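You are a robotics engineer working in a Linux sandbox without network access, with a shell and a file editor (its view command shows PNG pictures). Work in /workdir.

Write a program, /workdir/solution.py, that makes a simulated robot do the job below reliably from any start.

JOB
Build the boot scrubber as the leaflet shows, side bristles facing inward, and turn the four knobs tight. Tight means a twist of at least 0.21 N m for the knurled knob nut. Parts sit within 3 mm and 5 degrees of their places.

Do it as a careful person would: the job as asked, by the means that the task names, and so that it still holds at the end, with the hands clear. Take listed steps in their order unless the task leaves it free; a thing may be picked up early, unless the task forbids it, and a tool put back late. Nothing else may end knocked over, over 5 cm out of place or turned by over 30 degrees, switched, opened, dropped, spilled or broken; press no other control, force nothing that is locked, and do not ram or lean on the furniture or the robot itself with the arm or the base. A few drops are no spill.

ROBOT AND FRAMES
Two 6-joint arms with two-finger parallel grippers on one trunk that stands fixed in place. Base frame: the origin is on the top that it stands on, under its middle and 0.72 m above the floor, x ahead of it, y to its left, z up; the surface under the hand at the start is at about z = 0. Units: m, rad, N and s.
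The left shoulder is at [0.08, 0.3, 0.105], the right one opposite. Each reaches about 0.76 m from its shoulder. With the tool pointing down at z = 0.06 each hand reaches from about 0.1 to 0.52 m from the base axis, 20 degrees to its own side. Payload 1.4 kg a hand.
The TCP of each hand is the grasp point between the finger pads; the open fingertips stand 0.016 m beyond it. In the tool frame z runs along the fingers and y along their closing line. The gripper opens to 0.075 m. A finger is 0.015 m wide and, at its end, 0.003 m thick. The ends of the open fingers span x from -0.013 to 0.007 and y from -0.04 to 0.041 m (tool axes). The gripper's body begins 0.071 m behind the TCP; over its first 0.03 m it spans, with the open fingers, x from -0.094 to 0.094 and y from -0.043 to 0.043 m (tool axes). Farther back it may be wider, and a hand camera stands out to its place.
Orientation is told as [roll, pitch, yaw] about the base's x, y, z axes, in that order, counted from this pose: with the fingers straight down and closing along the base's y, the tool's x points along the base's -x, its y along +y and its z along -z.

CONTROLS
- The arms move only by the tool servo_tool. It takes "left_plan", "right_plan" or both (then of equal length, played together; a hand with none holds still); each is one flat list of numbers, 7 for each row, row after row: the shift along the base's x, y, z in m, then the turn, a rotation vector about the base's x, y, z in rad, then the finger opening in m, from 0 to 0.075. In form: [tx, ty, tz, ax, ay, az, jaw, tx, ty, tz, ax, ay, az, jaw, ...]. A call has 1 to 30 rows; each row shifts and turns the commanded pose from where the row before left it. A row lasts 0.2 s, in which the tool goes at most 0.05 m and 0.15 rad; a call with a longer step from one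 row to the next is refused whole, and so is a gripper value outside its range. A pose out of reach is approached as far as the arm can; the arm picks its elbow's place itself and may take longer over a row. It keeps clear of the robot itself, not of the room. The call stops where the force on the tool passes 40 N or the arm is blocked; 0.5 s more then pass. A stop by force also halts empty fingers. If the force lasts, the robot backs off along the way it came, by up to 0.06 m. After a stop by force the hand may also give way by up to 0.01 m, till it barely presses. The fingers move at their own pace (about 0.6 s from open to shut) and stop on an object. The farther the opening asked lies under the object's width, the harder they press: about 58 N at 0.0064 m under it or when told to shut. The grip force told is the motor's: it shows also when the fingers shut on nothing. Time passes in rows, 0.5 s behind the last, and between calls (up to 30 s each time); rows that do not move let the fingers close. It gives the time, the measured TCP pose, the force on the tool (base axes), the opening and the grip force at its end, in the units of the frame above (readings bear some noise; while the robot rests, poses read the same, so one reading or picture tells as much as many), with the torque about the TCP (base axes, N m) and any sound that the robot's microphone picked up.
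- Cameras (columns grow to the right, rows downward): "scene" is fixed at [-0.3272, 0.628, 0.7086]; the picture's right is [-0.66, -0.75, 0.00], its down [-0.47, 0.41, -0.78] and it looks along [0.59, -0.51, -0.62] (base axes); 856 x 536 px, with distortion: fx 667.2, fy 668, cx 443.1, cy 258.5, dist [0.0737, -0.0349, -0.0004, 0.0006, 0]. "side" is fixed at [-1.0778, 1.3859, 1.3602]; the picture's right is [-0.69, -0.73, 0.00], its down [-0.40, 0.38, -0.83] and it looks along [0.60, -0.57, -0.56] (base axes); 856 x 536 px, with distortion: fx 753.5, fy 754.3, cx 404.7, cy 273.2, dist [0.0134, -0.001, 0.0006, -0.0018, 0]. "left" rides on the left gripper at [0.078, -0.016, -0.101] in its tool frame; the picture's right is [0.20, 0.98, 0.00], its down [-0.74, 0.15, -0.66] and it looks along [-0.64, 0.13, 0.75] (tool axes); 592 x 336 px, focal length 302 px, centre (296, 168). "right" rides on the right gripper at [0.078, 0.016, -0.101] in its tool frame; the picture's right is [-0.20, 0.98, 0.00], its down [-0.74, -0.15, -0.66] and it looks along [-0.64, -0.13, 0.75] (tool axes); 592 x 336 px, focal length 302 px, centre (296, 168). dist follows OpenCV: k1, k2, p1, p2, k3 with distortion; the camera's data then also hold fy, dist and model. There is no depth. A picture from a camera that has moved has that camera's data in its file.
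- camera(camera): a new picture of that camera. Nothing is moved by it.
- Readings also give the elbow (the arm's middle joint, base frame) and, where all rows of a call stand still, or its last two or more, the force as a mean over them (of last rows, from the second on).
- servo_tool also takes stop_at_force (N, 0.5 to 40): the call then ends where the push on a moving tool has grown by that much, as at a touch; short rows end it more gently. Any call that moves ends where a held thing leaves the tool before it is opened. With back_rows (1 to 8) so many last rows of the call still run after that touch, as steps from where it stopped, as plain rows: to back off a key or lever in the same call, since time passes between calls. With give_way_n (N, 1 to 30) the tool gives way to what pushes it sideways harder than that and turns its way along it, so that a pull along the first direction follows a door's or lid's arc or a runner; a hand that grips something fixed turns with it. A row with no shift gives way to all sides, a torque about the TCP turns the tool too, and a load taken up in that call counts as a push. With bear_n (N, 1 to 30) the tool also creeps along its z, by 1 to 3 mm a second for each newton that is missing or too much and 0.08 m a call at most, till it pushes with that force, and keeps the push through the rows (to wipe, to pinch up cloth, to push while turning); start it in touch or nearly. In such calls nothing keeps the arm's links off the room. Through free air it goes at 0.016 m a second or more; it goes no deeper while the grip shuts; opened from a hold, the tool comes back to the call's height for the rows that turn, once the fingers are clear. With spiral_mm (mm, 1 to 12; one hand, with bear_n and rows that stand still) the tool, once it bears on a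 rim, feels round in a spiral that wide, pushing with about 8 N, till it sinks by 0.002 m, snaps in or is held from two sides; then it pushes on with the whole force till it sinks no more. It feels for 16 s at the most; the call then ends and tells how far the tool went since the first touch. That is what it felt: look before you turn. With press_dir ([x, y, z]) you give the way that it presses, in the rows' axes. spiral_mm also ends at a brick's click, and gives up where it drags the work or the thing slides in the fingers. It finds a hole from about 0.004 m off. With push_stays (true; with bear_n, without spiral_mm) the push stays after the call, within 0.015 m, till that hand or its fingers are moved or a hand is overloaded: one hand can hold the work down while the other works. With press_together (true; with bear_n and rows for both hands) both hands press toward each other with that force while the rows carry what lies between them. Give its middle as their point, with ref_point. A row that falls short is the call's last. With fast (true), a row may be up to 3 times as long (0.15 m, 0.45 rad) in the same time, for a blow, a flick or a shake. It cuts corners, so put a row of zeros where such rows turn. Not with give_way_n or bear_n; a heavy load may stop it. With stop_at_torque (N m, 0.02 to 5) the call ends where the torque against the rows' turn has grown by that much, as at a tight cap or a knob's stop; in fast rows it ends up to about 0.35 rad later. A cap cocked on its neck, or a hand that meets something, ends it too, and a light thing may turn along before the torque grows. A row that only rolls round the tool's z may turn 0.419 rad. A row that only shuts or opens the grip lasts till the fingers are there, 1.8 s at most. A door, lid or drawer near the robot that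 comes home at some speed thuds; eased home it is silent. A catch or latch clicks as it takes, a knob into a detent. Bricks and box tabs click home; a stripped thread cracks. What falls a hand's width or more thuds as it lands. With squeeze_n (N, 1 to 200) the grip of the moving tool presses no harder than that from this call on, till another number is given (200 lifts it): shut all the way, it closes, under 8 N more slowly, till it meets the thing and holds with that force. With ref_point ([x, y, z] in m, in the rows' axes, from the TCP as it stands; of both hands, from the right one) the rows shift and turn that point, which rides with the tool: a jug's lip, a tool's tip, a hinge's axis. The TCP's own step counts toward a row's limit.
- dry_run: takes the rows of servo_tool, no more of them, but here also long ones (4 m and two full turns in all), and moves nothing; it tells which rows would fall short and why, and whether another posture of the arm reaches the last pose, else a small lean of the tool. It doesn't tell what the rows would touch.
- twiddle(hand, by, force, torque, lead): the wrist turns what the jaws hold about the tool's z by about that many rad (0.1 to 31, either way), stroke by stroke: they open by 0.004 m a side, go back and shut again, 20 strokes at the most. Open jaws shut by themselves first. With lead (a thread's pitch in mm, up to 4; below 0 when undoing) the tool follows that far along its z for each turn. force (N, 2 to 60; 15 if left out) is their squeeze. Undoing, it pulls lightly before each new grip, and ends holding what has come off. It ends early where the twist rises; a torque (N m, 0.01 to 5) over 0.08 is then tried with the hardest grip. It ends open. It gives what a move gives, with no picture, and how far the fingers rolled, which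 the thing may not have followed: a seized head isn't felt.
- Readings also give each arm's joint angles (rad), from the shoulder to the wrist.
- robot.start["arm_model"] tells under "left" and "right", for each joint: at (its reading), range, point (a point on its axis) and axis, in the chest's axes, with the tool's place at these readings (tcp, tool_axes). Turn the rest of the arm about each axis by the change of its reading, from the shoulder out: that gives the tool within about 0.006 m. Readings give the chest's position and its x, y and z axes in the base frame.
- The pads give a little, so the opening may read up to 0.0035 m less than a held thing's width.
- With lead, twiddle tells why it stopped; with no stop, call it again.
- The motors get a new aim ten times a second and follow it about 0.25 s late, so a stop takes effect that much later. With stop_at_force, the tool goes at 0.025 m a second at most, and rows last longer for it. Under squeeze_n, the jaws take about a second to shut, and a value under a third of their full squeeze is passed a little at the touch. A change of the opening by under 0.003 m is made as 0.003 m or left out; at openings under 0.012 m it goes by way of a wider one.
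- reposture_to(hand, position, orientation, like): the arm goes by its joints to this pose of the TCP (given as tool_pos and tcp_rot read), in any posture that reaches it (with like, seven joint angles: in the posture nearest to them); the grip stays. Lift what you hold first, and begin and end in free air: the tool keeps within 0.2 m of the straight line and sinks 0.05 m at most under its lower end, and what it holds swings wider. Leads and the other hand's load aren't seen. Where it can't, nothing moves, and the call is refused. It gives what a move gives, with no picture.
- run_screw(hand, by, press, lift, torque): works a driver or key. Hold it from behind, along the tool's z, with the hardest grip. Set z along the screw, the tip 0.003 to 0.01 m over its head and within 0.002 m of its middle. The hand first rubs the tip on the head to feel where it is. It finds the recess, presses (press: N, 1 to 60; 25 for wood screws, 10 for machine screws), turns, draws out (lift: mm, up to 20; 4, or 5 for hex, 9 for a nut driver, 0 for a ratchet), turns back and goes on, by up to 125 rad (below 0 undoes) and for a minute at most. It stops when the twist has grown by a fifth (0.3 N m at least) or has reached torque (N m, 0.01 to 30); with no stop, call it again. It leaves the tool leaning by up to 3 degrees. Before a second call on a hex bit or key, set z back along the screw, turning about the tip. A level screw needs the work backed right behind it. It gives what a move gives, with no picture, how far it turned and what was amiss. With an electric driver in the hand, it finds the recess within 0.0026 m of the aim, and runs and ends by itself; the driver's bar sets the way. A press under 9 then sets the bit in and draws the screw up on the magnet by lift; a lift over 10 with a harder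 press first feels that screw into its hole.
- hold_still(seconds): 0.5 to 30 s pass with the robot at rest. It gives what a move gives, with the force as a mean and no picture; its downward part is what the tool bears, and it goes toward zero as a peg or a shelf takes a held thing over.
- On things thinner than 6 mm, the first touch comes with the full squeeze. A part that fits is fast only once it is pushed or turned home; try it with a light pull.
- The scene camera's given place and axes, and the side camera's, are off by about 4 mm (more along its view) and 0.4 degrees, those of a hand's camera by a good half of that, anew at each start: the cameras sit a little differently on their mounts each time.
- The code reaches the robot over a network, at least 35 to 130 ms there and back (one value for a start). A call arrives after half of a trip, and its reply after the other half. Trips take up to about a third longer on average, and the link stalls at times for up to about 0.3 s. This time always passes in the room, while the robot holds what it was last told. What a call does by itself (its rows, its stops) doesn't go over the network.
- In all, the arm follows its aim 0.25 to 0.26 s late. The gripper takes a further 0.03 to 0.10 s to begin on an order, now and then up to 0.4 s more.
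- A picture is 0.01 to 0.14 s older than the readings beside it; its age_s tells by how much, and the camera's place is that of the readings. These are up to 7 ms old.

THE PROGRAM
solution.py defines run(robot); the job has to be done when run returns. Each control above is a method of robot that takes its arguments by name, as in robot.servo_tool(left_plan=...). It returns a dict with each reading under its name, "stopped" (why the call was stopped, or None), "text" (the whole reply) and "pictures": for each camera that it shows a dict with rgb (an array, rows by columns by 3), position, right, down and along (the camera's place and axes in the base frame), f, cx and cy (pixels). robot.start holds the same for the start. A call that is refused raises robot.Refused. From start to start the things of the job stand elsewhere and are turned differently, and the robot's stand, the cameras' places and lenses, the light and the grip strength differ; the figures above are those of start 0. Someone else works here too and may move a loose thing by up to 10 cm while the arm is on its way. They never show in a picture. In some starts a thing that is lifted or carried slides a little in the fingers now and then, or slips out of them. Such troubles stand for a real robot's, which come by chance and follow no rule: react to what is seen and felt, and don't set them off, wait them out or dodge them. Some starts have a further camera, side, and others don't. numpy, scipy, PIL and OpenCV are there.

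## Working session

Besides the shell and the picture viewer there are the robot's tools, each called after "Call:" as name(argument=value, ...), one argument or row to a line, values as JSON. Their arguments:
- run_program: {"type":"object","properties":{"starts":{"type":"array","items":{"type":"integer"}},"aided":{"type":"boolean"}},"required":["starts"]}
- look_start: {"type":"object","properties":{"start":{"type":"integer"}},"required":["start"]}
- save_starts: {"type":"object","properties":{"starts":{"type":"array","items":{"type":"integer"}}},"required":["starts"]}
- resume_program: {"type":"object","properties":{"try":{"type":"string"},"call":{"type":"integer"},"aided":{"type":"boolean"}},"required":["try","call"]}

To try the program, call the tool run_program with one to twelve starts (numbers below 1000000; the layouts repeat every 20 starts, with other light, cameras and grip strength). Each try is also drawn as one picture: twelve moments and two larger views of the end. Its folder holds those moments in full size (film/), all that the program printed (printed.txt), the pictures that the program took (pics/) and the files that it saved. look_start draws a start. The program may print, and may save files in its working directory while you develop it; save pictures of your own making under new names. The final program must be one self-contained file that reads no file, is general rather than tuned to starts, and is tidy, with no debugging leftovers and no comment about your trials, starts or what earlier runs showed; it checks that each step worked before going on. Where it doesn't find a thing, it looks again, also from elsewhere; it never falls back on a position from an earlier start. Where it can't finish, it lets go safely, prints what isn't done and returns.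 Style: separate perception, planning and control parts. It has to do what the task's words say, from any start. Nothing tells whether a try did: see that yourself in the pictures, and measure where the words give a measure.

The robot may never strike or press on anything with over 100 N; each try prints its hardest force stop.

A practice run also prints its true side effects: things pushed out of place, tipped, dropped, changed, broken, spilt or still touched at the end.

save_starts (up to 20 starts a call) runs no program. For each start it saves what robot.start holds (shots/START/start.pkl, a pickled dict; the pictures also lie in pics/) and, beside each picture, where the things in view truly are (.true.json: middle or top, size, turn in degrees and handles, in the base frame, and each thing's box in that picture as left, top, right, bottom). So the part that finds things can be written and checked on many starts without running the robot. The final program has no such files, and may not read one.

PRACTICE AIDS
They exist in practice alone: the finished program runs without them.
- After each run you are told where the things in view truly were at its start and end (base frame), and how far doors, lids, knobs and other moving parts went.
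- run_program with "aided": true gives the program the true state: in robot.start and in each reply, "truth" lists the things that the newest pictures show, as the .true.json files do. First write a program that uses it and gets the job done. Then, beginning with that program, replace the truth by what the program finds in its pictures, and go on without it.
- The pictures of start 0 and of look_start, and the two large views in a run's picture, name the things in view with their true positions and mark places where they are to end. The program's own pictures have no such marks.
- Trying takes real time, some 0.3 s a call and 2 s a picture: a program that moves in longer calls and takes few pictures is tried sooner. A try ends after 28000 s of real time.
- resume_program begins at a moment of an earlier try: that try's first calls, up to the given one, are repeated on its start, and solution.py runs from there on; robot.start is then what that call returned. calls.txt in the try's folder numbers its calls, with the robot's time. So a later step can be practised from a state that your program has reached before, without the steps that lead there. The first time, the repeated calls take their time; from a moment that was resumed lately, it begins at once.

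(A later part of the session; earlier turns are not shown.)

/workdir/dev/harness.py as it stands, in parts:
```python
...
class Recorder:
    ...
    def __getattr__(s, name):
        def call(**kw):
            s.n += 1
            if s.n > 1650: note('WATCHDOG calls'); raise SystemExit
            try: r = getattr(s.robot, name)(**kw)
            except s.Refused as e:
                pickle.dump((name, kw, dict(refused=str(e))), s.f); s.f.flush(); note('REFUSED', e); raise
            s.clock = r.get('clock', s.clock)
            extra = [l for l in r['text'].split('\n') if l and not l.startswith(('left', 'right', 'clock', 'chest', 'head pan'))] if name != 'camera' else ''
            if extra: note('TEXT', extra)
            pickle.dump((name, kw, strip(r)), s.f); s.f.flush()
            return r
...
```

```bash
cd /workdir; diff -r src src_020 && echo same; for r in runs/020_*; do echo "== $r"; grep -E "SETBACK|FAILURE|CRASH|DROPPED|TEXT|REFUSED" $r/notes.txt | grep -v "torque" | cut -c1-200; done
```

```text
same
== runs/020_start60
[ 334  587.9  113] SETBACK not where it was seen: blue side brush
[ 808 1412.6  153] SETBACK the base isn't where it was
== runs/020_start62
[ 126  270.9   72] SETBACK the red sole brush isn't down on its seat
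[ 183  341.4   79] SETBACK not where it was seen: scraper bar
[ 445  727.5  106] TEXT ['stopped in row 5 (right hand): the held thing left the tool; the commanded pose is now the measured one']
[ 445  727.5  106] SETBACK the right arm was stopped: stopped in row 5 (right hand): the held thing left the tool; the commanded pose is now the measured one
[ 818 1429.2  134] SETBACK not where it was seen: knob
[ 950 1566.1  149] SETBACK the knob doesn't go on
== runs/020_start63
[ 660 1117.9  113] SETBACK the left arm was stopped: out of reach
== runs/020_start65
== runs/020_start66
[ 267  447.5   85] TEXT ['stops so far: 1, the hardest at 40 N', 'stopped in row 1 (left hand): the force on the tool passed its limit at 40 N (the readings are from after the stop); the commanded pos
[ 268  449.1   85] TEXT ['stops so far: 1, the hardest at 40 N']
[ 270  456.1   85] TEXT ['stops so far: 1, the hardest at 40 N']
[ 271  459.3   85] TEXT ['stops so far: 1, the hardest at 40 N']
[ 273  460.6   86] TEXT ['stops so far: 1, the hardest at 40 N']
[ 274  461.4   86] TEXT ['stops so far: 1, the hardest at 40 N']
[ 276  463.3   86] TEXT ['stops so far: 1, the hardest at 40 N']
[ 278  464.8   86] TEXT ['stops so far: 1, the hardest at 40 N']
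[ 279  466.2   86] TEXT ['stops so far: 1, the hardest at 40 N']
[ 280  467.8   86] TEXT ['stops so far: 1, the hardest at 40 N']
[ 281  469.2   86] TEXT ['stops so far: 1, the hardest at 40 N']
[ 282  470.6   86] TEXT ['stops so far: 1, the hardest at 40 N']
[ 283  471.5   86] TEXT ['stops so far: 1, the hardest at 40 N']
[ 284  472.9   86] TEXT ['stops so far: 1, the hardest at 40 N']
[ 285  474.7   86] TEXT ['stops so far: 1, the hardest at 40 N']
[ 286  481.5   86] TEXT ['stops so far: 1, the hardest at 40 N']
[ 288  484.8   87] TEXT ['stops so far: 1, the hardest at 40 N']
[ 290  486.1   87] TEXT ['stops so far: 1, the hardest at 40 N']
[ 291  486.1   87] SETBACK not where it was seen: sleeve
[ 292  490.7   88] TEXT ['stops so far: 1, the hardest at 40 N']
[ 294  493.6   89] TEXT ['stops so far: 1, the hardest at 40 N']
[ 296  495.7   89] TEXT ['stops so far: 1, the hardest at 40 N']
[ 298  497.2   89] TEXT ['stops so far: 1, the hardest at 40 N']
[ 300  498.9   89] TEXT ['stops so far: 1, the hardest at 40 N']
[ 302  502.4   90] TEXT ['stops so far: 1, the hardest at 40 N']
[ 304  503.7   90] TEXT ['stops so far: 1, the hardest at 40 N']
[ 306  505.2   91] TEXT ['stops so far: 1, the hardest at 40 N']
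[ 307  506.4   91] TEXT ['stops so far: 1, the hardest at 40 N']
[ 308  508.0   91] TEXT ['stops so far: 1, the hardest at 40 N']
[ 310  514.9   91] TEXT ['stops so far: 1, the hardest at 40 N']
[ 311  518.0   91] TEXT ['stops so far: 1, the hardest at 40 N']
[ 313  519.2   91] TEXT ['stops so far: 1, the hardest at 40 N']
[ 314  520.0   91] TEXT ['stops so far: 1, the hardest at 40 N']
[ 316  521.9   91] TEXT ['stops so far: 1, the hardest at 40 N']
[ 318  523.4   91] TEXT ['stops so far: 1, the hardest at 40 N']
[ 319  525.0   91] TEXT ['stops so far: 1, the hardest at 40 N']
[ 320  526.0   91] TEXT ['stops so far: 1, the hardest at 40 N']
[ 321  527.0   91] TEXT ['stops so far: 1, the hardest at 40 N']
[ 322  528.3   91] TEXT ['stops so far: 1, the hardest at 40 N']
[ 323  532.7   93] TEXT ['stops so far: 1, the hardest at 40 N']
[ 325  539.3   94] TEXT ['stops so far: 1, the hardest at 40 N']
[ 326  541.7   94] TEXT ['stops so far: 1, the hardest at 40 N']
[ 328  543.1   94] TEXT ['stops so far: 1, the hardest at 40 N']
[ 330  544.8   95] TEXT ['stops so far: 1, the hardest at 40 N']
[ 331  546.0   95] TEXT ['stops so far: 1, the hardest at 40 N']
[ 332  547.6   95] TEXT ['stops so far: 1, the hardest at 40 N']
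[ 334  550.0   95] TEXT ['stops so far: 1, the hardest at 40 N']
[ 336  551.3   95] TEXT ['stops so far: 1, the hardest at 40 N']
[ 337  552.1   95] TEXT ['stops so far: 1, the hardest at 40 N']
[ 339  553.0   95] TEXT ['stops so far: 1, the hardest at 40 N']
[ 340  553.8   95] TEXT ['stops so far: 1, the hardest at 40 N']
[ 342  555.7   95] TEXT ['stops so far: 1, the hardest at 40 N']
[ 344  557.4   95] TEXT ['stops so far: 1, the hardest at 40 N']
[ 345  559.0   95] TEXT ['stops so far: 1, the hardest at 40 N']
[ 346  560.0   95] TEXT ['stops so far: 1, the hardest at 40 N']
[ 347  561.0   95] TEXT ['stops so far: 1, the hardest at 40 N']
[ 348  562.3   95] TEXT ['stops so far: 1, the hardest at 40 N']
[ 349  564.0   96] TEXT ['stops so far: 1, the hardest at 40 N']
[ 350  567.9   96] TEXT ['stops so far: 1, the hardest at 40 N']
[ 352  572.7   96] TEXT ['stops so far: 1, the hardest at 40 N']
[ 353  578.1   97] TEXT ['stops so far: 1, the hardest at 40 N']
[ 355  579.0   97] TEXT ['stops so far: 1, the hardest at 40 N']
[ 357  580.6   97] TEXT ['stops so far: 1, the hardest at 40 N']
[ 358  581.8   97] TEXT ['stops so far: 1, the hardest at 40 N']
[ 359  583.1   97] TEXT ['stops so far: 1, the hardest at 40 N']
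[ 361  587.0   97] TEXT ['stops so far: 1, the hardest at 40 N']
[ 363  588.4   97] TEXT ['stops so far: 1, the hardest at 40 N']
[ 364  589.2   97] TEXT ['stops so far: 1, the hardest at 40 N']
[ 366  591.4   97] TEXT ['stops so far: 1, the hardest at 40 N']
[ 368  593.1   98] TEXT ['stops so far: 1, the hardest at 40 N']
[ 369  594.7   98] TEXT ['stops so far: 1, the hardest at 40 N']
[ 370  595.4   98] TEXT ['stops so far: 1, the hardest at 40 N']
[ 371  596.4   98] TEXT ['stops so far: 1, the hardest at 40 N']
[ 372  597.8   98] TEXT ['stops so far: 1, the hardest at 40 N']
[ 373  599.5   98] TEXT ['stops so far: 1, the hardest at 40 N']
[ 374  603.7   98] TEXT ['stops so far: 1, the hardest at 40 N']
[ 376  608.7  100] TEXT ['stops so far: 1, the hardest at 40 N']
[ 377  610.8  100] TEXT ['stops so far: 1, the hardest at 40 N']
[ 379  612.0  100] TEXT ['stops so far: 1, the hardest at 40 N']
[ 381  613.5  100] TEXT ['stops so far: 1, the hardest at 40 N']
[ 382  614.7  100] TEXT ['stops so far: 1, the hardest at 40 N']
[ 383  616.3  100] TEXT ['stops so far: 1, the hardest at 40 N']
[ 385  618.2  100] TEXT ['stops so far: 1, the hardest at 40 N']
[ 387  619.9  100] TEXT ['stops so far: 1, the hardest at 40 N']
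[ 388  620.7  100] TEXT ['stops so far: 1, the hardest at 40 N']
[ 389  622.1  100] TEXT ['stops so far: 1, the hardest at 40 N']
[ 390  623.3  100] TEXT ['stops so far: 1, the hardest at 40 N']
[ 391  624.9  100] TEXT ['stops so far: 1, the hardest at 40 N']
[ 393  628.4  101] TEXT ['stops so far: 1, the hardest at 40 N']
[ 394  633.1  101] TEXT ['stops so far: 1, the hardest at 40 N']
[ 396  634.0  101] TEXT ['stops so far: 1, the hardest at 40 N']
[ 398  635.5  101] TEXT ['stops so far: 1, the hardest at 40 N']
[ 399  636.5  101] TEXT ['stops so far: 1, the hardest at 40 N']
[ 400  637.9  101] TEXT ['stops so far: 1, the hardest at 40 N']
[ 402  643.3  104] TEXT ['stops so far: 1, the hardest at 40 N']
[ 404  644.7  104] TEXT ['stops so far: 1, the hardest at 40 N']
[ 406  646.7  104] TEXT ['stops so far: 1, the hardest at 40 N']
[ 408  648.5  104] TEXT ['stops so far: 1, the hardest at 40 N']
[ 409  649.3  104] TEXT ['stops so far: 1, the hardest at 40 N']
[ 410  650.3  104] TEXT ['stops so far: 1, the hardest at 40 N']
[ 411  651.7  104] TEXT ['stops so far: 1, the hardest at 40 N']
[ 412  653.5  105] TEXT ['stops so far: 1, the hardest at 40 N']
[ 413  657.1  105] TEXT ['stops so far: 1, the hardest at 40 N']
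[ 415  662.3  106] TEXT ['stops so far: 1, the hardest at 40 N']
[ 416  664.5  107] TEXT ['stops so far: 1, the hardest at 40 N']
[ 417  664.5  107] SETBACK not where it was seen: yellow side brush
[ 418  671.1  108] TEXT ['stops so far: 1, the hardest at 40 N']
[ 420  674.4  108] TEXT ['stops so far: 1, the hardest at 40 N']
[ 422  677.8  108] TEXT ['stops so far: 1, the hardest at 40 N']
[ 424  683.0  108] TEXT ['stops so far: 1, the hardest at 40 N']
[ 426  689.4  111] TEXT ['stops so far: 1, the hardest at 40 N']
[ 428  690.5  111] TEXT ['stops so far: 1, the hardest at 40 N']
[ 430  692.0  111] TEXT ['stops so far: 1, the hardest at 40 N']
[ 431  693.0  111] TEXT ['stops so far: 1, the hardest at 40 N']
[ 432  694.4  111] TEXT ['stops so far: 1, the hardest at 40 N']
[ 434  698.8  111] TEXT ['stops so far: 1, the hardest at 40 N']
[ 436  700.5  112] TEXT ['stops so far: 1, the hardest at 40 N']
[ 437  701.3  112] TEXT ['stops so far: 1, the hardest at 40 N']
[ 438  702.6  112] TEXT ['stops so far: 1, the hardest at 40 N']
[ 439  703.6  112] TEXT ['stops so far: 1, the hardest at 40 N']
[ 440  705.2  112] TEXT ['stops so far: 1, the hardest at 40 N']
[ 442  711.5  112] TEXT ['stops so far: 1, the hardest at 40 N']
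[ 444  712.8  112] TEXT ['stops so far: 1, the hardest at 40 N']
[ 446  714.3  112] TEXT ['stops so far: 1, the hardest at 40 N']
[ 447  715.5  112] TEXT ['stops so far: 1, the hardest at 40 N']
[ 448  717.1  112] TEXT ['stops so far: 1, the hardest at 40 N']
[ 450  721.4  112] TEXT ['stops so far: 1, the hardest at 40 N']
[ 452  722.8  113] TEXT ['stops so far: 1, the hardest at 40 N']
[ 453  723.7  113] TEXT ['stops so far: 1, the hardest at 40 N']
[ 455  725.5  113] TEXT ['stops so far: 1, the hardest at 40 N']
[ 457  727.1  113] TEXT ['stops so far: 1, the hardest at 40 N']
[ 458  727.9  113] TEXT ['stops so far: 1, the hardest at 40 N']
[ 459  728.7  113] TEXT ['stops so far: 1, the hardest at 40 N']
[ 460  730.0  113] TEXT ['stops so far: 1, the hardest at 40 N']
[ 461  731.9  114] TEXT ['stops so far: 1, the hardest at 40 N']
[ 462  735.1  114] TEXT ['stops so far: 1, the hardest at 40 N']
[ 464  738.4  115] TEXT ['stops so far: 1, the hardest at 40 N']
[ 466  746.4  117] TEXT ['stops so far: 1, the hardest at 40 N']
[ 468  752.0  118] TEXT ['stops so far: 1, the hardest at 40 N']
[ 470  753.5  119] TEXT ['stops so far: 1, the hardest at 40 N']
[ 472  755.2  119] TEXT ['stops so far: 1, the hardest at 40 N']
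[ 473  756.3  119] TEXT ['stops so far: 1, the hardest at 40 N']
[ 474  757.9  119] TEXT ['stops so far: 1, the hardest at 40 N']
[ 476  760.8  119] TEXT ['stops so far: 1, the hardest at 40 N']
[ 478  762.3  119] TEXT ['stops so far: 1, the hardest at 40 N']
[ 479  763.0  119] TEXT ['stops so far: 1, the hardest at 40 N']
[ 481  764.1  119] TEXT ['stops so far: 1, the hardest at 40 N']
[ 482  764.9  119] TEXT ['stops so far: 1, the hardest at 40 N']
[ 484  766.0  120] TEXT ['stops so far: 1, the hardest at 40 N']
[ 486  767.0  120] TEXT ['stops so far: 1, the hardest at 40 N']
[ 487  768.6  120] TEXT ['stops so far: 1, the hardest at 40 N']
[ 489  773.0  121] TEXT ['stops so far: 1, the hardest at 40 N']
[ 490  774.5  121] TEXT ['stops so far: 1, the hardest at 40 N']
[ 491  775.9  121] TEXT ['stops so far: 1, the hardest at 40 N']
[ 492  776.7  121] TEXT ['stops so far: 1, the hardest at 40 N']
[ 493  778.1  121] TEXT ['stops so far: 1, the hardest at 40 N']
[ 494  784.6  121] TEXT ['stops so far: 1, the hardest at 40 N']
[ 496  786.1  121] TEXT ['stops so far: 1, the hardest at 40 N']
[ 497  786.9  121] TEXT ['stops so far: 1, the hardest at 40 N']
[ 498  788.1  121] TEXT ['stops so far: 1, the hardest at 40 N']
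[ 499  793.7  121] TEXT ['stops so far: 1, the hardest at 40 N']
[ 500  794.6  121] TEXT ['stops so far: 1, the hardest at 40 N']
[ 501  800.2  121] TEXT ['stops so far: 1, the hardest at 40 N']
[ 502  801.0  121] TEXT ['stops so far: 1, the hardest at 40 N']
[ 503  801.8  121] TEXT ['stops so far: 1, the hardest at 40 N']
[ 504  803.0  121] TEXT ['stops so far: 1, the hardest at 40 N']
[ 505  808.6  121] TEXT ['stops so far: 1, the hardest at 40 N']
[ 506  809.5  121] TEXT ['stops so far: 1, the hardest at 40 N']
[ 507  815.1  121] TEXT ['stops so far: 1, the hardest at 40 N']
[ 508  816.1  121] TEXT ['stops so far: 1, the hardest at 40 N']
[ 509  816.9  122] TEXT ['stops so far: 1, the hardest at 40 N']
[ 510  817.9  122] TEXT ['stops so far: 1, the hardest at 40 N']
[ 511  823.5  122] TEXT ['stops so far: 1, the hardest at 40 N']
[ 512  824.4  122] TEXT ['stops so far: 1, the hardest at 40 N']
[ 513  830.0  122] TEXT ['stops so far: 1, the hardest at 40 N']
[ 514  830.8  122] TEXT ['stops so far: 1, the hardest at 40 N']
[ 515  832.0  122] TEXT ['stops so far: 1, the hardest at 40 N']
[ 516  837.6  122] TEXT ['stops so far: 1, the hardest at 40 N']
[ 517  838.6  122] TEXT ['stops so far: 1, the hardest at 40 N']
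[ 518  844.1  122] TEXT ['stops so far: 1, the hardest at 40 N']
[ 520  846.4  123] TEXT ['stops so far: 1, the hardest at 40 N']
[ 521  847.2  123] TEXT ['stops so far: 1, the hardest at 40 N']
[ 522  848.4  123] TEXT ['stops so far: 1, the hardest at 40 N']
[ 523  854.0  123] TEXT ['stops so far: 1, the hardest at 40 N']
[ 524  855.0  123] TEXT ['stops so far: 1, the hardest at 40 N']
[ 525  860.5  123] TEXT ['stops so far: 1, the hardest at 40 N']
[ 526  861.3  123] TEXT ['stops so far: 1, the hardest at 40 N']
[ 527  862.5  123] TEXT ['stops so far: 1, the hardest at 40 N']
[ 528  868.2  123] TEXT ['stops so far: 1, the hardest at 40 N']
[ 529  869.2  123] TEXT ['stops so far: 1, the hardest at 40 N']
[ 530  874.8  123] TEXT ['stops so far: 1, the hardest at 40 N']
[ 531  875.6  123] TEXT ['stops so far: 1, the hardest at 40 N']
[ 532  876.7  123] TEXT ['stops so far: 1, the hardest at 40 N']
[ 533  882.3  123] TEXT ['stops so far: 1, the hardest at 40 N']
[ 534  883.3  123] TEXT ['stops so far: 1, the hardest at 40 N']
[ 535  888.9  123] TEXT ['stops so far: 1, the hardest at 40 N']
[ 536  889.7  123] TEXT ['stops so far: 1, the hardest at 40 N']
[ 537  890.8  123] TEXT ['stops so far: 1, the hardest at 40 N']
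[ 538  896.4  123] TEXT ['stops so far: 1, the hardest at 40 N']
[ 539  897.3  123] TEXT ['stops so far: 1, the hardest at 40 N']
[ 540  902.9  123] TEXT ['stops so far: 1, the hardest at 40 N']
[ 542  904.0  124] TEXT ['stops so far: 1, the hardest at 40 N']
[ 543  905.4  124] TEXT ['stops so far: 1, the hardest at 40 N']
[ 544  911.0  124] TEXT ['stops so far: 1, the hardest at 40 N']
[ 545  911.9  124] TEXT ['stops so far: 1, the hardest at 40 N']
[ 546  917.5  124] TEXT ['stops so far: 1, the hardest at 40 N']
[ 547  918.3  124] TEXT ['stops so far: 1, the hardest at 40 N']
[ 548  919.3  124] TEXT ['stops so far: 1, the hardest at 40 N']
[ 549  925.0  124] TEXT ['stops so far: 1, the hardest at 40 N']
[ 550  926.0  124] TEXT ['stops so far: 1, the hardest at 40 N']
[ 551  931.5  124] TEXT ['stops so far: 1, the hardest at 40 N']
[ 552  932.3  124] TEXT ['stops so far: 1, the hardest at 40 N']
[ 553  933.1  124] TEXT ['stops so far: 1, the hardest at 40 N']
[ 554  934.3  124] TEXT ['stops so far: 1, the hardest at 40 N']
[ 555  936.5  124] TEXT ['stops so far: 1, the hardest at 40 N']
[ 556  937.4  124] TEXT ['stops so far: 1, the hardest at 40 N']
< truncated lines 233-416 >
...39] TEXT ['stops so far: 1, the hardest at 40 N']
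[ 765 1353.4  139] TEXT ['stops so far: 1, the hardest at 40 N']
[ 766 1354.2  139] TEXT ['stops so far: 1, the hardest at 40 N']
[ 767 1355.8  139] TEXT ['stops so far: 1, the hardest at 40 N']
[ 769 1359.1  140] TEXT ['stops so far: 1, the hardest at 40 N']
[ 770 1364.0  140] TEXT ['stops so far: 1, the hardest at 40 N']
[ 772 1365.5  140] TEXT ['stops so far: 1, the hardest at 40 N']
[ 774 1367.0  140] TEXT ['stops so far: 1, the hardest at 40 N']
[ 775 1368.2  140] TEXT ['stops so far: 1, the hardest at 40 N']
[ 776 1369.8  140] TEXT ['stops so far: 1, the hardest at 40 N']
[ 778 1374.7  140] TEXT ['stops so far: 1, the hardest at 40 N']
[ 780 1376.0  140] TEXT ['stops so far: 1, the hardest at 40 N']
[ 781 1376.8  140] TEXT ['stops so far: 1, the hardest at 40 N']
[ 783 1377.8  140] TEXT ['stops so far: 1, the hardest at 40 N']
[ 785 1378.7  141] TEXT ['stops so far: 1, the hardest at 40 N']
[ 786 1379.5  141] TEXT ['stops so far: 1, the hardest at 40 N']
[ 788 1380.5  141] TEXT ['stops so far: 1, the hardest at 40 N']
[ 789 1382.1  141] TEXT ['stops so far: 1, the hardest at 40 N']
[ 791 1385.6  141] TEXT ['stops so far: 1, the hardest at 40 N']
[ 792 1387.2  141] TEXT ['stops so far: 1, the hardest at 40 N']
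[ 793 1388.6  141] TEXT ['stops so far: 1, the hardest at 40 N']
[ 794 1389.8  141] TEXT ['stops so far: 1, the hardest at 40 N']
[ 795 1391.0  141] TEXT ['stops so far: 1, the hardest at 40 N']
[ 796 1396.7  141] TEXT ['stops so far: 1, the hardest at 40 N']
[ 798 1398.1  141] TEXT ['stops so far: 1, the hardest at 40 N']
[ 799 1398.9  141] TEXT ['stops so far: 1, the hardest at 40 N']
[ 800 1400.0  141] TEXT ['stops so far: 1, the hardest at 40 N']
[ 801 1404.7  141] TEXT ['stops so far: 1, the hardest at 40 N']
[ 802 1405.7  141] TEXT ['stops so far: 1, the hardest at 40 N']
[ 803 1410.3  141] TEXT ['stops so far: 1, the hardest at 40 N']
[ 804 1411.2  141] TEXT ['stops so far: 1, the hardest at 40 N']
[ 805 1412.3  141] TEXT ['stops so far: 1, the hardest at 40 N']
[ 806 1417.0  141] TEXT ['stops so far: 1, the hardest at 40 N']
[ 807 1417.9  141] TEXT ['stops so far: 1, the hardest at 40 N']
[ 808 1422.5  141] TEXT ['stops so far: 1, the hardest at 40 N']
[ 809 1423.3  141] TEXT ['stops so far: 1, the hardest at 40 N']
[ 810 1424.5  141] TEXT ['stops so far: 1, the hardest at 40 N']
[ 811 1429.0  141] TEXT ['stops so far: 1, the hardest at 40 N']
[ 812 1430.0  141] TEXT ['stops so far: 1, the hardest at 40 N']
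[ 813 1434.6  141] TEXT ['stops so far: 1, the hardest at 40 N']
[ 814 1435.4  141] TEXT ['stops so far: 1, the hardest at 40 N']
[ 815 1436.6  141] TEXT ['stops so far: 1, the hardest at 40 N']
[ 816 1441.1  142] TEXT ['stops so far: 1, the hardest at 40 N']
[ 817 1442.1  142] TEXT ['stops so far: 1, the hardest at 40 N']
[ 818 1446.8  142] TEXT ['stops so far: 1, the hardest at 40 N']
[ 820 1447.8  142] TEXT ['stops so far: 1, the hardest at 40 N']
[ 821 1448.9  142] TEXT ['stops so far: 1, the hardest at 40 N']
[ 822 1453.5  142] TEXT ['stops so far: 1, the hardest at 40 N']
[ 823 1454.3  142] TEXT ['stops so far: 1, the hardest at 40 N']
[ 824 1458.9  142] TEXT ['stops so far: 1, the hardest at 40 N']
[ 825 1459.7  142] TEXT ['stops so far: 1, the hardest at 40 N']
[ 826 1460.8  142] TEXT ['stops so far: 1, the hardest at 40 N']
[ 827 1465.4  142] TEXT ['stops so far: 1, the hardest at 40 N']
[ 828 1466.4  142] TEXT ['stops so far: 1, the hardest at 40 N']
[ 829 1471.0  142] TEXT ['stops so far: 1, the hardest at 40 N']
[ 830 1471.8  142] TEXT ['stops so far: 1, the hardest at 40 N']
[ 831 1473.0  142] TEXT ['stops so far: 1, the hardest at 40 N']
[ 832 1477.6  142] TEXT ['stops so far: 1, the hardest at 40 N']
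[ 833 1478.6  142] TEXT ['stops so far: 1, the hardest at 40 N']
[ 834 1483.2  142] TEXT ['stops so far: 1, the hardest at 40 N']
[ 835 1484.0  142] TEXT ['stops so far: 1, the hardest at 40 N']
[ 836 1485.2  142] TEXT ['stops so far: 1, the hardest at 40 N']
[ 837 1489.7  142] TEXT ['stops so far: 1, the hardest at 40 N']
[ 838 1490.7  142] TEXT ['stops so far: 1, the hardest at 40 N']
[ 839 1495.3  142] TEXT ['stops so far: 1, the hardest at 40 N']
[ 841 1496.3  142] TEXT ['stops so far: 1, the hardest at 40 N']
[ 842 1497.5  142] TEXT ['stops so far: 1, the hardest at 40 N']
[ 843 1502.1  142] TEXT ['stops so far: 1, the hardest at 40 N']
[ 844 1503.1  142] TEXT ['stops so far: 1, the hardest at 40 N']
[ 845 1507.7  142] TEXT ['stops so far: 1, the hardest at 40 N']
[ 846 1508.4  142] TEXT ['stops so far: 1, the hardest at 40 N']
[ 847 1509.6  142] TEXT ['stops so far: 1, the hardest at 40 N']
[ 848 1514.2  142] TEXT ['stops so far: 1, the hardest at 40 N']
[ 849 1515.2  142] TEXT ['stops so far: 1, the hardest at 40 N']
[ 850 1519.8  142] TEXT ['stops so far: 1, the hardest at 40 N']
[ 851 1520.5  142] TEXT ['stops so far: 1, the hardest at 40 N']
[ 852 1521.3  142] TEXT ['stops so far: 1, the hardest at 40 N']
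[ 853 1522.3  142] TEXT ['stops so far: 1, the hardest at 40 N']
[ 854 1526.9  142] TEXT ['stops so far: 1, the hardest at 40 N']
[ 855 1527.9  142] TEXT ['stops so far: 1, the hardest at 40 N']
[ 856 1532.6  142] TEXT ['stops so far: 1, the hardest at 40 N']
[ 857 1533.3  142] TEXT ['stops so far: 1, the hardest at 40 N']
[ 858 1534.5  142] TEXT ['stops so far: 1, the hardest at 40 N']
[ 859 1539.1  142] TEXT ['stops so far: 1, the hardest at 40 N']
[ 860 1540.1  142] TEXT ['stops so far: 1, the hardest at 40 N']
[ 861 1544.7  142] TEXT ['stops so far: 1, the hardest at 40 N']
[ 863 1545.7  143] TEXT ['stops so far: 1, the hardest at 40 N']
[ 864 1546.9  143] TEXT ['stops so far: 1, the hardest at 40 N']
[ 865 1551.5  143] TEXT ['stops so far: 1, the hardest at 40 N']
[ 866 1552.5  143] TEXT ['stops so far: 1, the hardest at 40 N']
[ 867 1553.7  143] TEXT ['stops so far: 1, the hardest at 40 N']
[ 868 1558.2  143] TEXT ['stops so far: 1, the hardest at 40 N']
[ 869 1563.1  143] TEXT ['stops so far: 1, the hardest at 40 N']
[ 871 1564.5  143] TEXT ['stops so far: 1, the hardest at 40 N']
[ 872 1565.3  143] TEXT ['stops so far: 1, the hardest at 40 N']
[ 873 1566.5  143] TEXT ['stops so far: 1, the hardest at 40 N']
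[ 874 1573.2  143] TEXT ['stops so far: 1, the hardest at 40 N']
[ 875 1575.4  143] TEXT ['stops so far: 1, the hardest at 40 N']
[ 876 1576.8  143] TEXT ['stops so far: 1, the hardest at 40 N']
[ 877 1581.0  143] TEXT ['stops so far: 1, the hardest at 40 N']
[ 878 1581.8  143] TEXT ['stops so far: 1, the hardest at 40 N']
[ 879 1582.7  143] TEXT ['stops so far: 1, the hardest at 40 N']
[ 880 1583.8  143] TEXT ['stops so far: 1, the hardest at 40 N']
[ 881 1590.4  144] TEXT ['stops so far: 1, the hardest at 40 N']
[ 882 1592.6  144] TEXT ['stops so far: 1, the hardest at 40 N']
[ 883 1593.6  144] TEXT ['stops so far: 1, the hardest at 40 N']
[ 884 1597.8  144] TEXT ['stops so far: 1, the hardest at 40 N']
[ 885 1598.5  144] TEXT ['stops so far: 1, the hardest at 40 N']
[ 886 1599.9  144] TEXT ['stops so far: 1, the hardest at 40 N']
[ 887 1607.3  144] TEXT ['stops so far: 1, the hardest at 40 N']
[ 888 1611.1  144] TEXT ['stops so far: 1, the hardest at 40 N']
[ 889 1612.1  144] TEXT ['stops so far: 1, the hardest at 40 N']
[ 890 1616.2  144] TEXT ['stops so far: 1, the hardest at 40 N']
[ 891 1617.0  144] TEXT ['stops so far: 1, the hardest at 40 N']
[ 892 1618.2  144] TEXT ['stops so far: 1, the hardest at 40 N']
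[ 894 1621.0  144] TEXT ['stops so far: 1, the hardest at 40 N']
[ 895 1621.8  144] TEXT ['stops so far: 1, the hardest at 40 N']
[ 896 1622.5  144] TEXT ['stops so far: 1, the hardest at 40 N']
[ 897 1623.3  144] TEXT ['stops so far: 1, the hardest at 40 N']
[ 898 1624.1  144] TEXT ['stops so far: 1, the hardest at 40 N']
[ 899 1625.0  144] TEXT ['stops so far: 1, the hardest at 40 N']
[ 900 1625.8  144] TEXT ['stops so far: 1, the hardest at 40 N']
[ 901 1627.2  144] TEXT ['stops so far: 1, the hardest at 40 N']
[ 902 1628.6  144] TEXT ['stops so far: 1, the hardest at 40 N']
[ 903 1632.8  144] TEXT ['stops so far: 1, the hardest at 40 N']
[ 904 1635.6  144] TEXT ['stops so far: 1, the hardest at 40 N']
[ 906 1637.0  144] TEXT ['stops so far: 1, the hardest at 40 N']
[ 907 1637.8  144] TEXT ['stops so far: 1, the hardest at 40 N']
[ 908 1639.0  144] TEXT ['stops so far: 1, the hardest at 40 N']
[ 910 1649.7  144] TEXT ['stops so far: 1, the hardest at 40 N']
[ 911 1650.5  144] TEXT ['stops so far: 1, the hardest at 40 N']
[ 912 1651.2  144] TEXT ['stops so far: 1, the hardest at 40 N']
[ 913 1652.0  144] TEXT ['stops so far: 1, the hardest at 40 N']
[ 914 1652.9  144] TEXT ['stops so far: 1, the hardest at 40 N']
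[ 915 1653.7  144] TEXT ['stops so far: 1, the hardest at 40 N']
[ 916 1654.4  144] TEXT ['stops so far: 1, the hardest at 40 N']
[ 917 1655.2  144] TEXT ['stops so far: 1, the hardest at 40 N']
[ 918 1656.0  144] TEXT ['stops so far: 1, the hardest at 40 N']
[ 919 1656.8  144] TEXT ['stops so far: 1, the hardest at 40 N']
[ 920 1657.5  144] TEXT ['stops so far: 1, the hardest at 40 N']
[ 921 1658.3  144] TEXT ['stops so far: 1, the hardest at 40 N']
[ 922 1659.1  144] TEXT ['stops so far: 1, the hardest at 40 N']
[ 923 1659.9  144] TEXT ['stops so far: 1, the hardest at 40 N']
[ 924 1661.1  144] TEXT ['stops so far: 1, the hardest at 40 N']
[ 925 1662.4  145] TEXT ['stops so far: 1, the hardest at 40 N']
[ 926 1668.2  145] TEXT ['stops so far: 1, the hardest at 40 N']
[ 928 1669.6  145] TEXT ['stops so far: 1, the hardest at 40 N']
[ 929 1670.4  145] TEXT ['stops so far: 1, the hardest at 40 N']
[ 930 1671.4  145] TEXT ['stops so far: 1, the hardest at 40 N']
[ 931 1678.0  145] TEXT ['stops so far: 1, the hardest at 40 N']
[ 932 1684.6  145] TEXT ['stops so far: 1, the hardest at 40 N']
[ 933 1687.9  145] TEXT ['stops so far: 1, the hardest at 40 N']
[ 934 1688.9  145] TEXT ['stops so far: 1, the hardest at 40 N']
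[ 935 1695.5  145] TEXT ['stops so far: 1, the hardest at 40 N']
[ 936 1696.9  145] TEXT ['stops so far: 1, the hardest at 40 N']
[ 937 1697.7  145] TEXT ['stops so far: 1, the hardest at 40 N']
[ 938 1698.8  145] TEXT ['stops so far: 1, the hardest at 40 N']
[ 939 1706.7  145] TEXT ['stops so far: 1, the hardest at 40 N']
[ 941 1714.3  145] TEXT ['stops so far: 1, the hardest at 40 N']
[ 942 1715.1  145] TEXT ['stops so far: 1, the hardest at 40 N']
[ 943 1716.1  145] TEXT ['stops so far: 1, the hardest at 40 N']
[ 944 1717.2  145] TEXT ['stops so far: 1, the hardest at 40 N']
[ 945 1718.4  145] TEXT ['stops so far: 1, the hardest at 40 N']
[ 946 1721.8  145] TEXT ['stops so far: 1, the hardest at 40 N']
[ 947 1728.0  145] TEXT ['stops so far: 1, the hardest at 40 N']
[ 949 1730.5  147] TEXT ['stops so far: 1, the hardest at 40 N']
[ 950 1731.2  147] TEXT ['stops so far: 1, the hardest at 40 N']
[ 951 1732.4  147] TEXT ['stops so far: 1, the hardest at 40 N']
[ 952 1739.0  147] TEXT ['stops so far: 1, the hardest at 40 N']
[ 953 1744.4  147] TEXT ['stops so far: 1, the hardest at 40 N']
[ 954 1745.5  147] TEXT ['stops so far: 1, the hardest at 40 N']
[ 955 1751.2  147] TEXT ['stops so far: 1, the hardest at 40 N']
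[ 956 1752.0  147] TEXT ['stops so far: 1, the hardest at 40 N']
[ 957 1753.2  147] TEXT ['stops so far: 1, the hardest at 40 N']
[ 958 1760.6  147] TEXT ['stops so far: 1, the hardest at 40 N']
[ 960 1768.8  147] TEXT ['stops so far: 1, the hardest at 40 N']
[ 961 1769.6  147] TEXT ['stops so far: 1, the hardest at 40 N']
[ 962 1770.6  147] TEXT ['stops so far: 1, the hardest at 40 N']
[ 963 1771.8  147] TEXT ['stops so far: 1, the hardest at 40 N']
[ 964 1773.3  147] TEXT ['stops so far: 1, the hardest at 40 N']
[ 965 1777.9  147] TEXT ['stops so far: 1, the hardest at 40 N']
[ 967 1779.4  148] TEXT ['stops so far: 1, the hardest at 40 N']
[ 968 1780.2  148] TEXT ['stops so far: 1, the hardest at 40 N']
[ 969 1781.4  148] TEXT ['stops so far: 1, the hardest at 40 N']
[ 971 1783.5  148] TEXT ['stops so far: 1, the hardest at 40 N']
[ 972 1784.3  148] TEXT ['stops so far: 1, the hardest at 40 N']
[ 973 1785.2  148] TEXT ['stops so far: 1, the hardest at 40 N']
[ 974 1786.5  148] TEXT ['stops so far: 1, the hardest at 40 N']
[ 975 1787.8  148] TEXT ['stops so far: 1, the hardest at 40 N']
[ 976 1792.0  148] TEXT ['stops so far: 1, the hardest at 40 N']
[ 977 1794.8  148] TEXT ['stops so far: 1, the hardest at 40 N']
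[ 979 1796.2  148] TEXT ['stops so far: 1, the hardest at 40 N']
[ 980 1797.0  148] TEXT ['stops so far: 1, the hardest at 40 N']
[ 981 1798.2  148] TEXT ['stops so far: 1, the hardest at 40 N']
[ 983 1800.4  148] TEXT ['stops so far: 1, the hardest at 40 N']
[ 984 1801.1  148] TEXT ['stops so far: 1, the hardest at 40 N']
[ 985 1801.9  148] TEXT ['stops so far: 1, the hardest at 40 N']
[ 986 1802.7  148] TEXT ['stops so far: 1, the hardest at 40 N']
[ 987 1803.5  148] TEXT ['stops so far: 1, the hardest at 40 N']
[ 988 1804.7  148] TEXT ['stops so far: 1, the hardest at 40 N']
[ 989 1805.8  148] TEXT ['stops so far: 1, the hardest at 40 N']
[ 990 1808.6  148] TEXT ['stops so far: 1, the hardest at 40 N']
[ 992 1810.1  149] TEXT ['stops so far: 1, the hardest at 40 N']
[ 993 1811.3  149] TEXT ['stops so far: 1, the hardest at 40 N']
[ 995 1813.4  149] TEXT ['stops so far: 1, the hardest at 40 N']
[ 996 1814.4  149] TEXT ['stops so far: 1, the hardest at 40 N']
[ 997 1815.6  149] TEXT ['stops so far: 1, the hardest at 40 N']
[ 998 1816.4  149] TEXT ['stops so far: 1, the hardest at 40 N']
[ 999 1819.3  149] TEXT ['stops so far: 1, the hardest at 40 N']
== runs/020_start70
== runs/020_start73
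[ 173  340.0   84] TEXT ['stopped in row 5 (left hand): the held thing left the tool; the commanded pose is now the measured one']
[ 173  340.0   84] SETBACK the left arm was stopped: stopped in row 5 (left hand): the held thing left the tool; the commanded pose is now the measured one
[ 347  589.1  106] TEXT ['stopped in row 4 (left hand): the held thing left the tool; the commanded pose is now the measured one']
[ 347  589.1  106] SETBACK the left arm was stopped: stopped in row 4 (left hand): the held thing left the tool; the commanded pose is now the measured one
== runs/020_start75
== runs/020_start76
== runs/020_start77
[  98  227.7   70] TEXT ['stopped in row 5 (left hand): the held thing left the tool; the commanded pose is now the measured one']
[  98  227.7   70] SETBACK the left arm was stopped: stopped in row 5 (left hand): the held thing left the tool; the commanded pose is now the measured one
[ 336  556.4  103] TEXT ['stopped in row 5 (right hand): the held thing left the tool; the commanded pose is now the measured one']
[ 336  556.4  103] SETBACK the right arm was stopped: stopped in row 5 (right hand): the held thing left the tool; the commanded pose is now the measured one
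[ 394  640.0  112] SETBACK not where it was seen: blue side brush
== runs/020_start78
[ 639 1084.2  121] SETBACK not where it was seen: knob
== runs/020_start79
```

```bash
cd /workdir; for r in runs/020_*; do echo -n "$r: "; grep -E "TIGHTENED" $r/notes.txt | sed -E 's/.*TIGHTENED //' | tr '\n' ';'; echo; done; ls runs/020_start66
```

```text
runs/020_start60: 416 True;460 True;314 True;316 True;0 True;1 True;1 True;
runs/020_start62: 550 True;316 True;283 True;232 True;0 True;12 True;8 True;
runs/020_start63: 439 True;467 True;167 True;297 True;0 True;7 True;30 True;30 True;0 True;9 True;8 True;
runs/020_start65: 420 True;80 True;622 True;313 True;1 True;5 True;4 True;
runs/020_start66: 373 True;107 True;379 True;314 True;2 True;5 True;1 True;
runs/020_start70: 326 True;560 True;313 True;247 True;1 True;3 True;1 True;
runs/020_start73: 454 True;301 True;320 True;315 True;2 True;3 True;1 True;
runs/020_start75: 498 True;298 True;311 True;242 True;4 True;2 True;0 True;
runs/020_start76: 368 True;379 True;283 True;303 True;1 True;2 True;9 True;
runs/020_start77: 565 True;319 True;229 True;316 True;1 True;1 True;25 True;0 True;1 True;1 True;
runs/020_start78: 502 True;377 True;115 True;312 True;1 True;2 True;24 True;1 True;1 True;2 True;
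runs/020_start79: 517 True;402 True;306 True;94 True;1 True;2 True;0 True;
calls.txt
ck
film
film.png
notes.txt
pics
printed.txt
rec.pkl
solution.py
start.pkl
```

View /workdir/runs/020_start66/film.png

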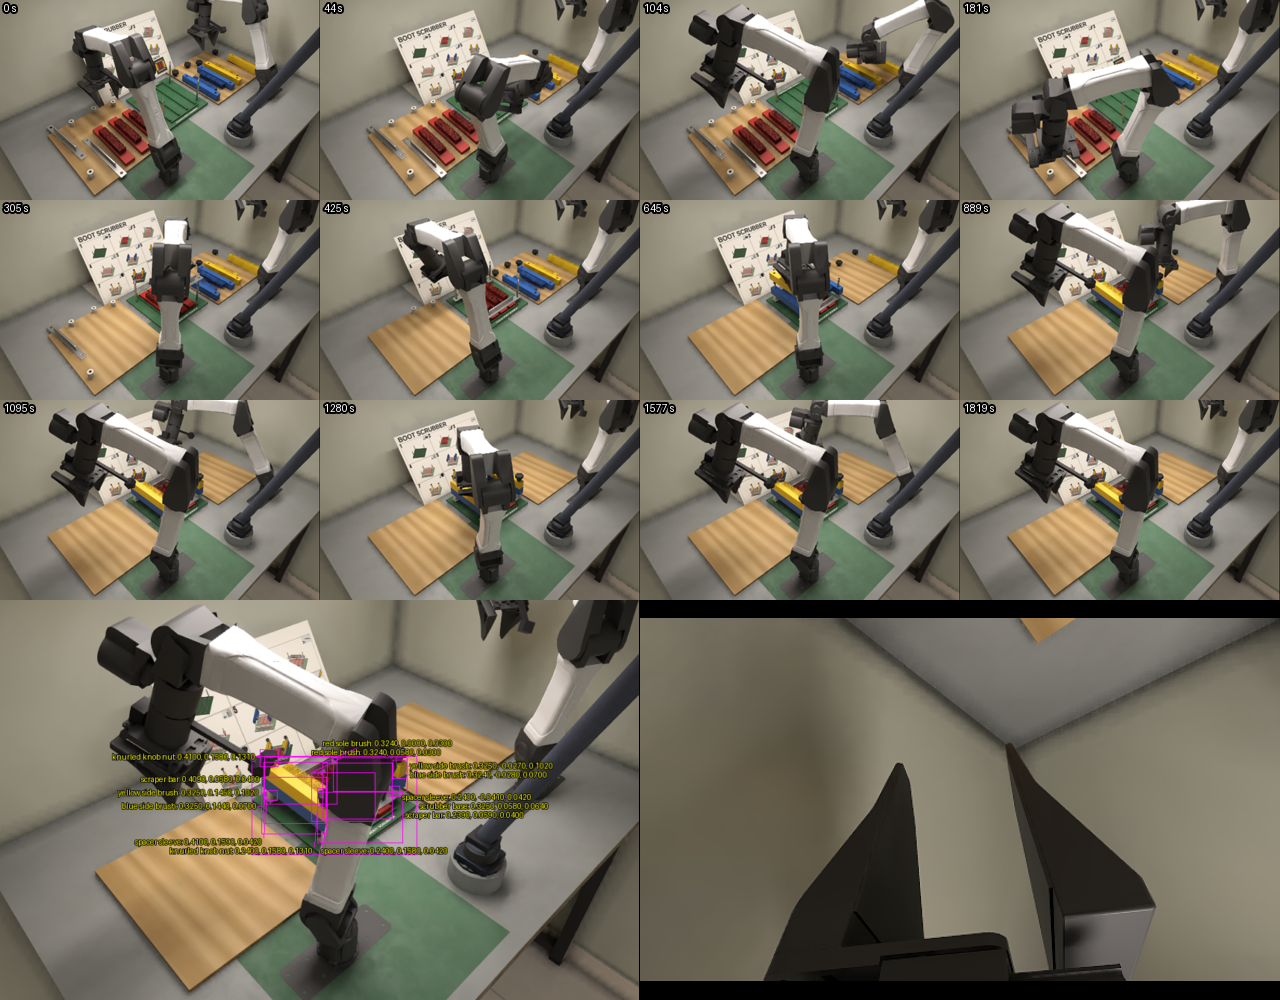

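```bash
cd /workdir; sed -i "s/('left', 'right', 'clock', 'chest', 'head pan')/('left', 'right', 'clock', 'chest', 'head pan', 'stops so far')/" dev/harness.py; p(){ awk -F']' -v lo=$2 -v hi=$3 '{n=substr($1,2)+0} n>=lo && n<=hi' runs/020_start$1/notes.txt | grep -v "stops so far: 1, the hardest at 40 N'\]$" | grep -vE "$4" | cut -c1-${5:-170}; }; echo 66; p 66 248 274 "   base|checkpoint" 230; echo 60; p 60 798 816 "checkpoint"; echo 63; p 63 650 668 "checkpoint|   base"
```

```text
66
[ 250  427.2   83]   load sleeve 0.3 0.82 36 [-0.4  0.2 -0.4  0.  -0.   0. ]
[ 250  427.2   83]   line [[0.3, 0.4, -0.7]] [0.  0.1 0.1]
[ 252  429.1   83]   load sleeve 1.0 0.8 36 [ 0.2 -0.1 -0.1  0.  -0.1  0. ]
[ 252  429.1   83] peck sleeve [0. 0.] seen [10.8] at [-0.7  0.4] tool z 139.9
[ 253  430.9   83]   lower 58 [ 0.6  0.1 -0.7 -0.   0.1 -0. ] 0.9 [ 0.7 -0.2  1. ]
[ 254  432.5   83]   lower 29 [-0.  -0.6 -0.6 -0.   0.1 -0. ] 0.6 [ 2.9 -0.9  0.8]
[ 255  434.1   83]   lower -1 [ 0.6 -0.8 -1.6 -0.1  0.1  0.1] 1.7 [-0.6  0.6  1.2]
[ 257  436.4   84] travel left [384.  201.8 117.7] 5
[ 259  438.3   84] VERIFY sleeve 1 0.53 15 [-0.1  0.3  1.6] [1.6] [3.4]
[ 259  438.3   84] travel left [360.6 216.3 145. ] 9
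[ 261  441.0   85] VERIFY sleeve 2 0.71 46 [0.  0.3 1.9] [1.9] [0.7]
[ 261  441.0   85] PICK left sleeve [474.8 324.3  21.6] yaw 0 tilt 0 grasp 2 cost 1.2 0.4
[ 261  441.0   85] travel left [474.  327.1  99.9] 13
[ 263  443.7   85] confirm sleeve 0.73 0.71 32 [-1.2  2.1  0.7] [ 0. -0.  0.]
[ 263  443.7   85] confirm sleeve 0.74 0.69 38 [-0.1  1.2 -0.1] [0. 0. 0.]
[ 265  445.1   85] confirm sleeve 0.76 0.74 37 [0.3 0.5 0.7] [0. 0. 0.]
[ 266  446.6   85] down [-0.4 -0.8 -0.1 -0.1  0.1  0.1]
[ 267  447.5   85] TEXT ['stops so far: 1, the hardest at 40 N', 'stopped in row 1 (left hand): the force on the tool passed its limit at 40 N (the readings are from after the stop); the commanded pose is now the measured one']
[ 267  447.5   85] shut 18.4 20.0
[ 269  449.1   85]   load sleeve 2.0 0.84 38 [ 0.4 -0.5  1.6 -0.  -0.6 -0. ]
[ 269  449.1   85] TO True [236.4 -40.6  30. ] 0.6
[ 269  449.1   85] travel left [231.9 -41.1 177.9] 41
[ 272  459.3   85]   load sleeve 1.0 0.84 37 [ 0.   0.4  0.1 -0.  -0.2 -0. ]
60
[ 800 1407.4  153]   load knob 1.0 0.9 37 [-0.1 -0.  -0.   0.   0.  -0. ]
[ 800 1407.4  153]    base 0.57 47 [-0.1 -0.6  0.  -0.  -0.  -0.1] 0.7
[ 800 1407.4  153] peck knob [0.6 0.2] seen [0.4] at [0.9 0.8] tool z 154.1
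[ 802 1408.8  153]   load knob 0.3 0.9 38 [ 0.1  0.1  0.1 -0.   0.   0. ]
[ 802 1408.8  153]    base 0.56 52 [-0.5 -0.4 -0.3 -0.   0.  -0. ] 0.7
[ 802 1408.8  153]   line [[1.6, 0.8, 1.4]] [-0.1 -0.2 -0.3]
[ 805 1410.6  153]   load knob 0.3 0.91 38 [ 0.2 -0.1  0.1  0.   0.  -0. ]
[ 805 1410.6  153]    base 0.53 47 [-0.1 -0.4  0.  -0.  -0.  -0. ] 0.4
[ 805 1410.6  153]   line [[0.7, 0.4, -0.8]] [-0.1 -0.1  0.1]
[ 807 1411.6  153]   load knob 0.3 0.93 39 [-0.1 -0.  -0.1  0.  -0.  -0. ]
[ 807 1411.6  153]    base 0.49 43 [ 0.1  0.4 -0.   0.   0.   0. ] 0.5
[ 808 1412.6  153] SETBACK the base isn't where it was
[ 809 1413.4  156] rise left 12.00000000000001
[ 810 1417.5  156] travel left [272.4 367.9  95.4] 23
[ 814 1424.1  156] set down 0.5 [1.5 1.1 3.7]
63
[ 650 1099.3  112]   load knob 0.3 0.83 36 [ 0.1  0.   0.1  0.  -0.  -0. ]
[ 650 1099.3  112]   line [[0.4, -0.2, -1.3]] [ 0.2  0.1 -0. ]
[ 652 1100.8  112]   load knob 1.0 0.81 36 [-0.1 -0.  -0.3  0.  -0.3 -0. ]
[ 652 1100.8  112] peck knob [0. 0.] seen [2.2] at [-0.5 -0.1] tool z 149.8
[ 654 1106.0  113] pull -1.3871610498150388 [-0.4 -4.7 -4.5] 31.0
[ 657 1109.5  113] rise right 8.000000000000007
[ 658 1110.6  113] travel right [ 284.8 -405.5  268.1] 25
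[ 659 1115.0  113] stroke left [238.8 159.2 125.2] 4 -285 225
[ 659 1115.0  113] travel left [238.8 159.2 170.2] 21
[ 660 1117.9  113] SETBACK the left arm was stopped: out of reach
[ 660 1117.9  114] travel left [338.1  49.9 215.7] 6
[ 662 1121.0  114] stroke left [238.8 159.2 125.2] 4 -285 225
[ 662 1121.0  114] travel left [238.8 159.2 170.2] 6
[ 664 1123.9  114] knob 0.96 48 counted 125.2 miss [-0.7 -0.4  0.9]
```

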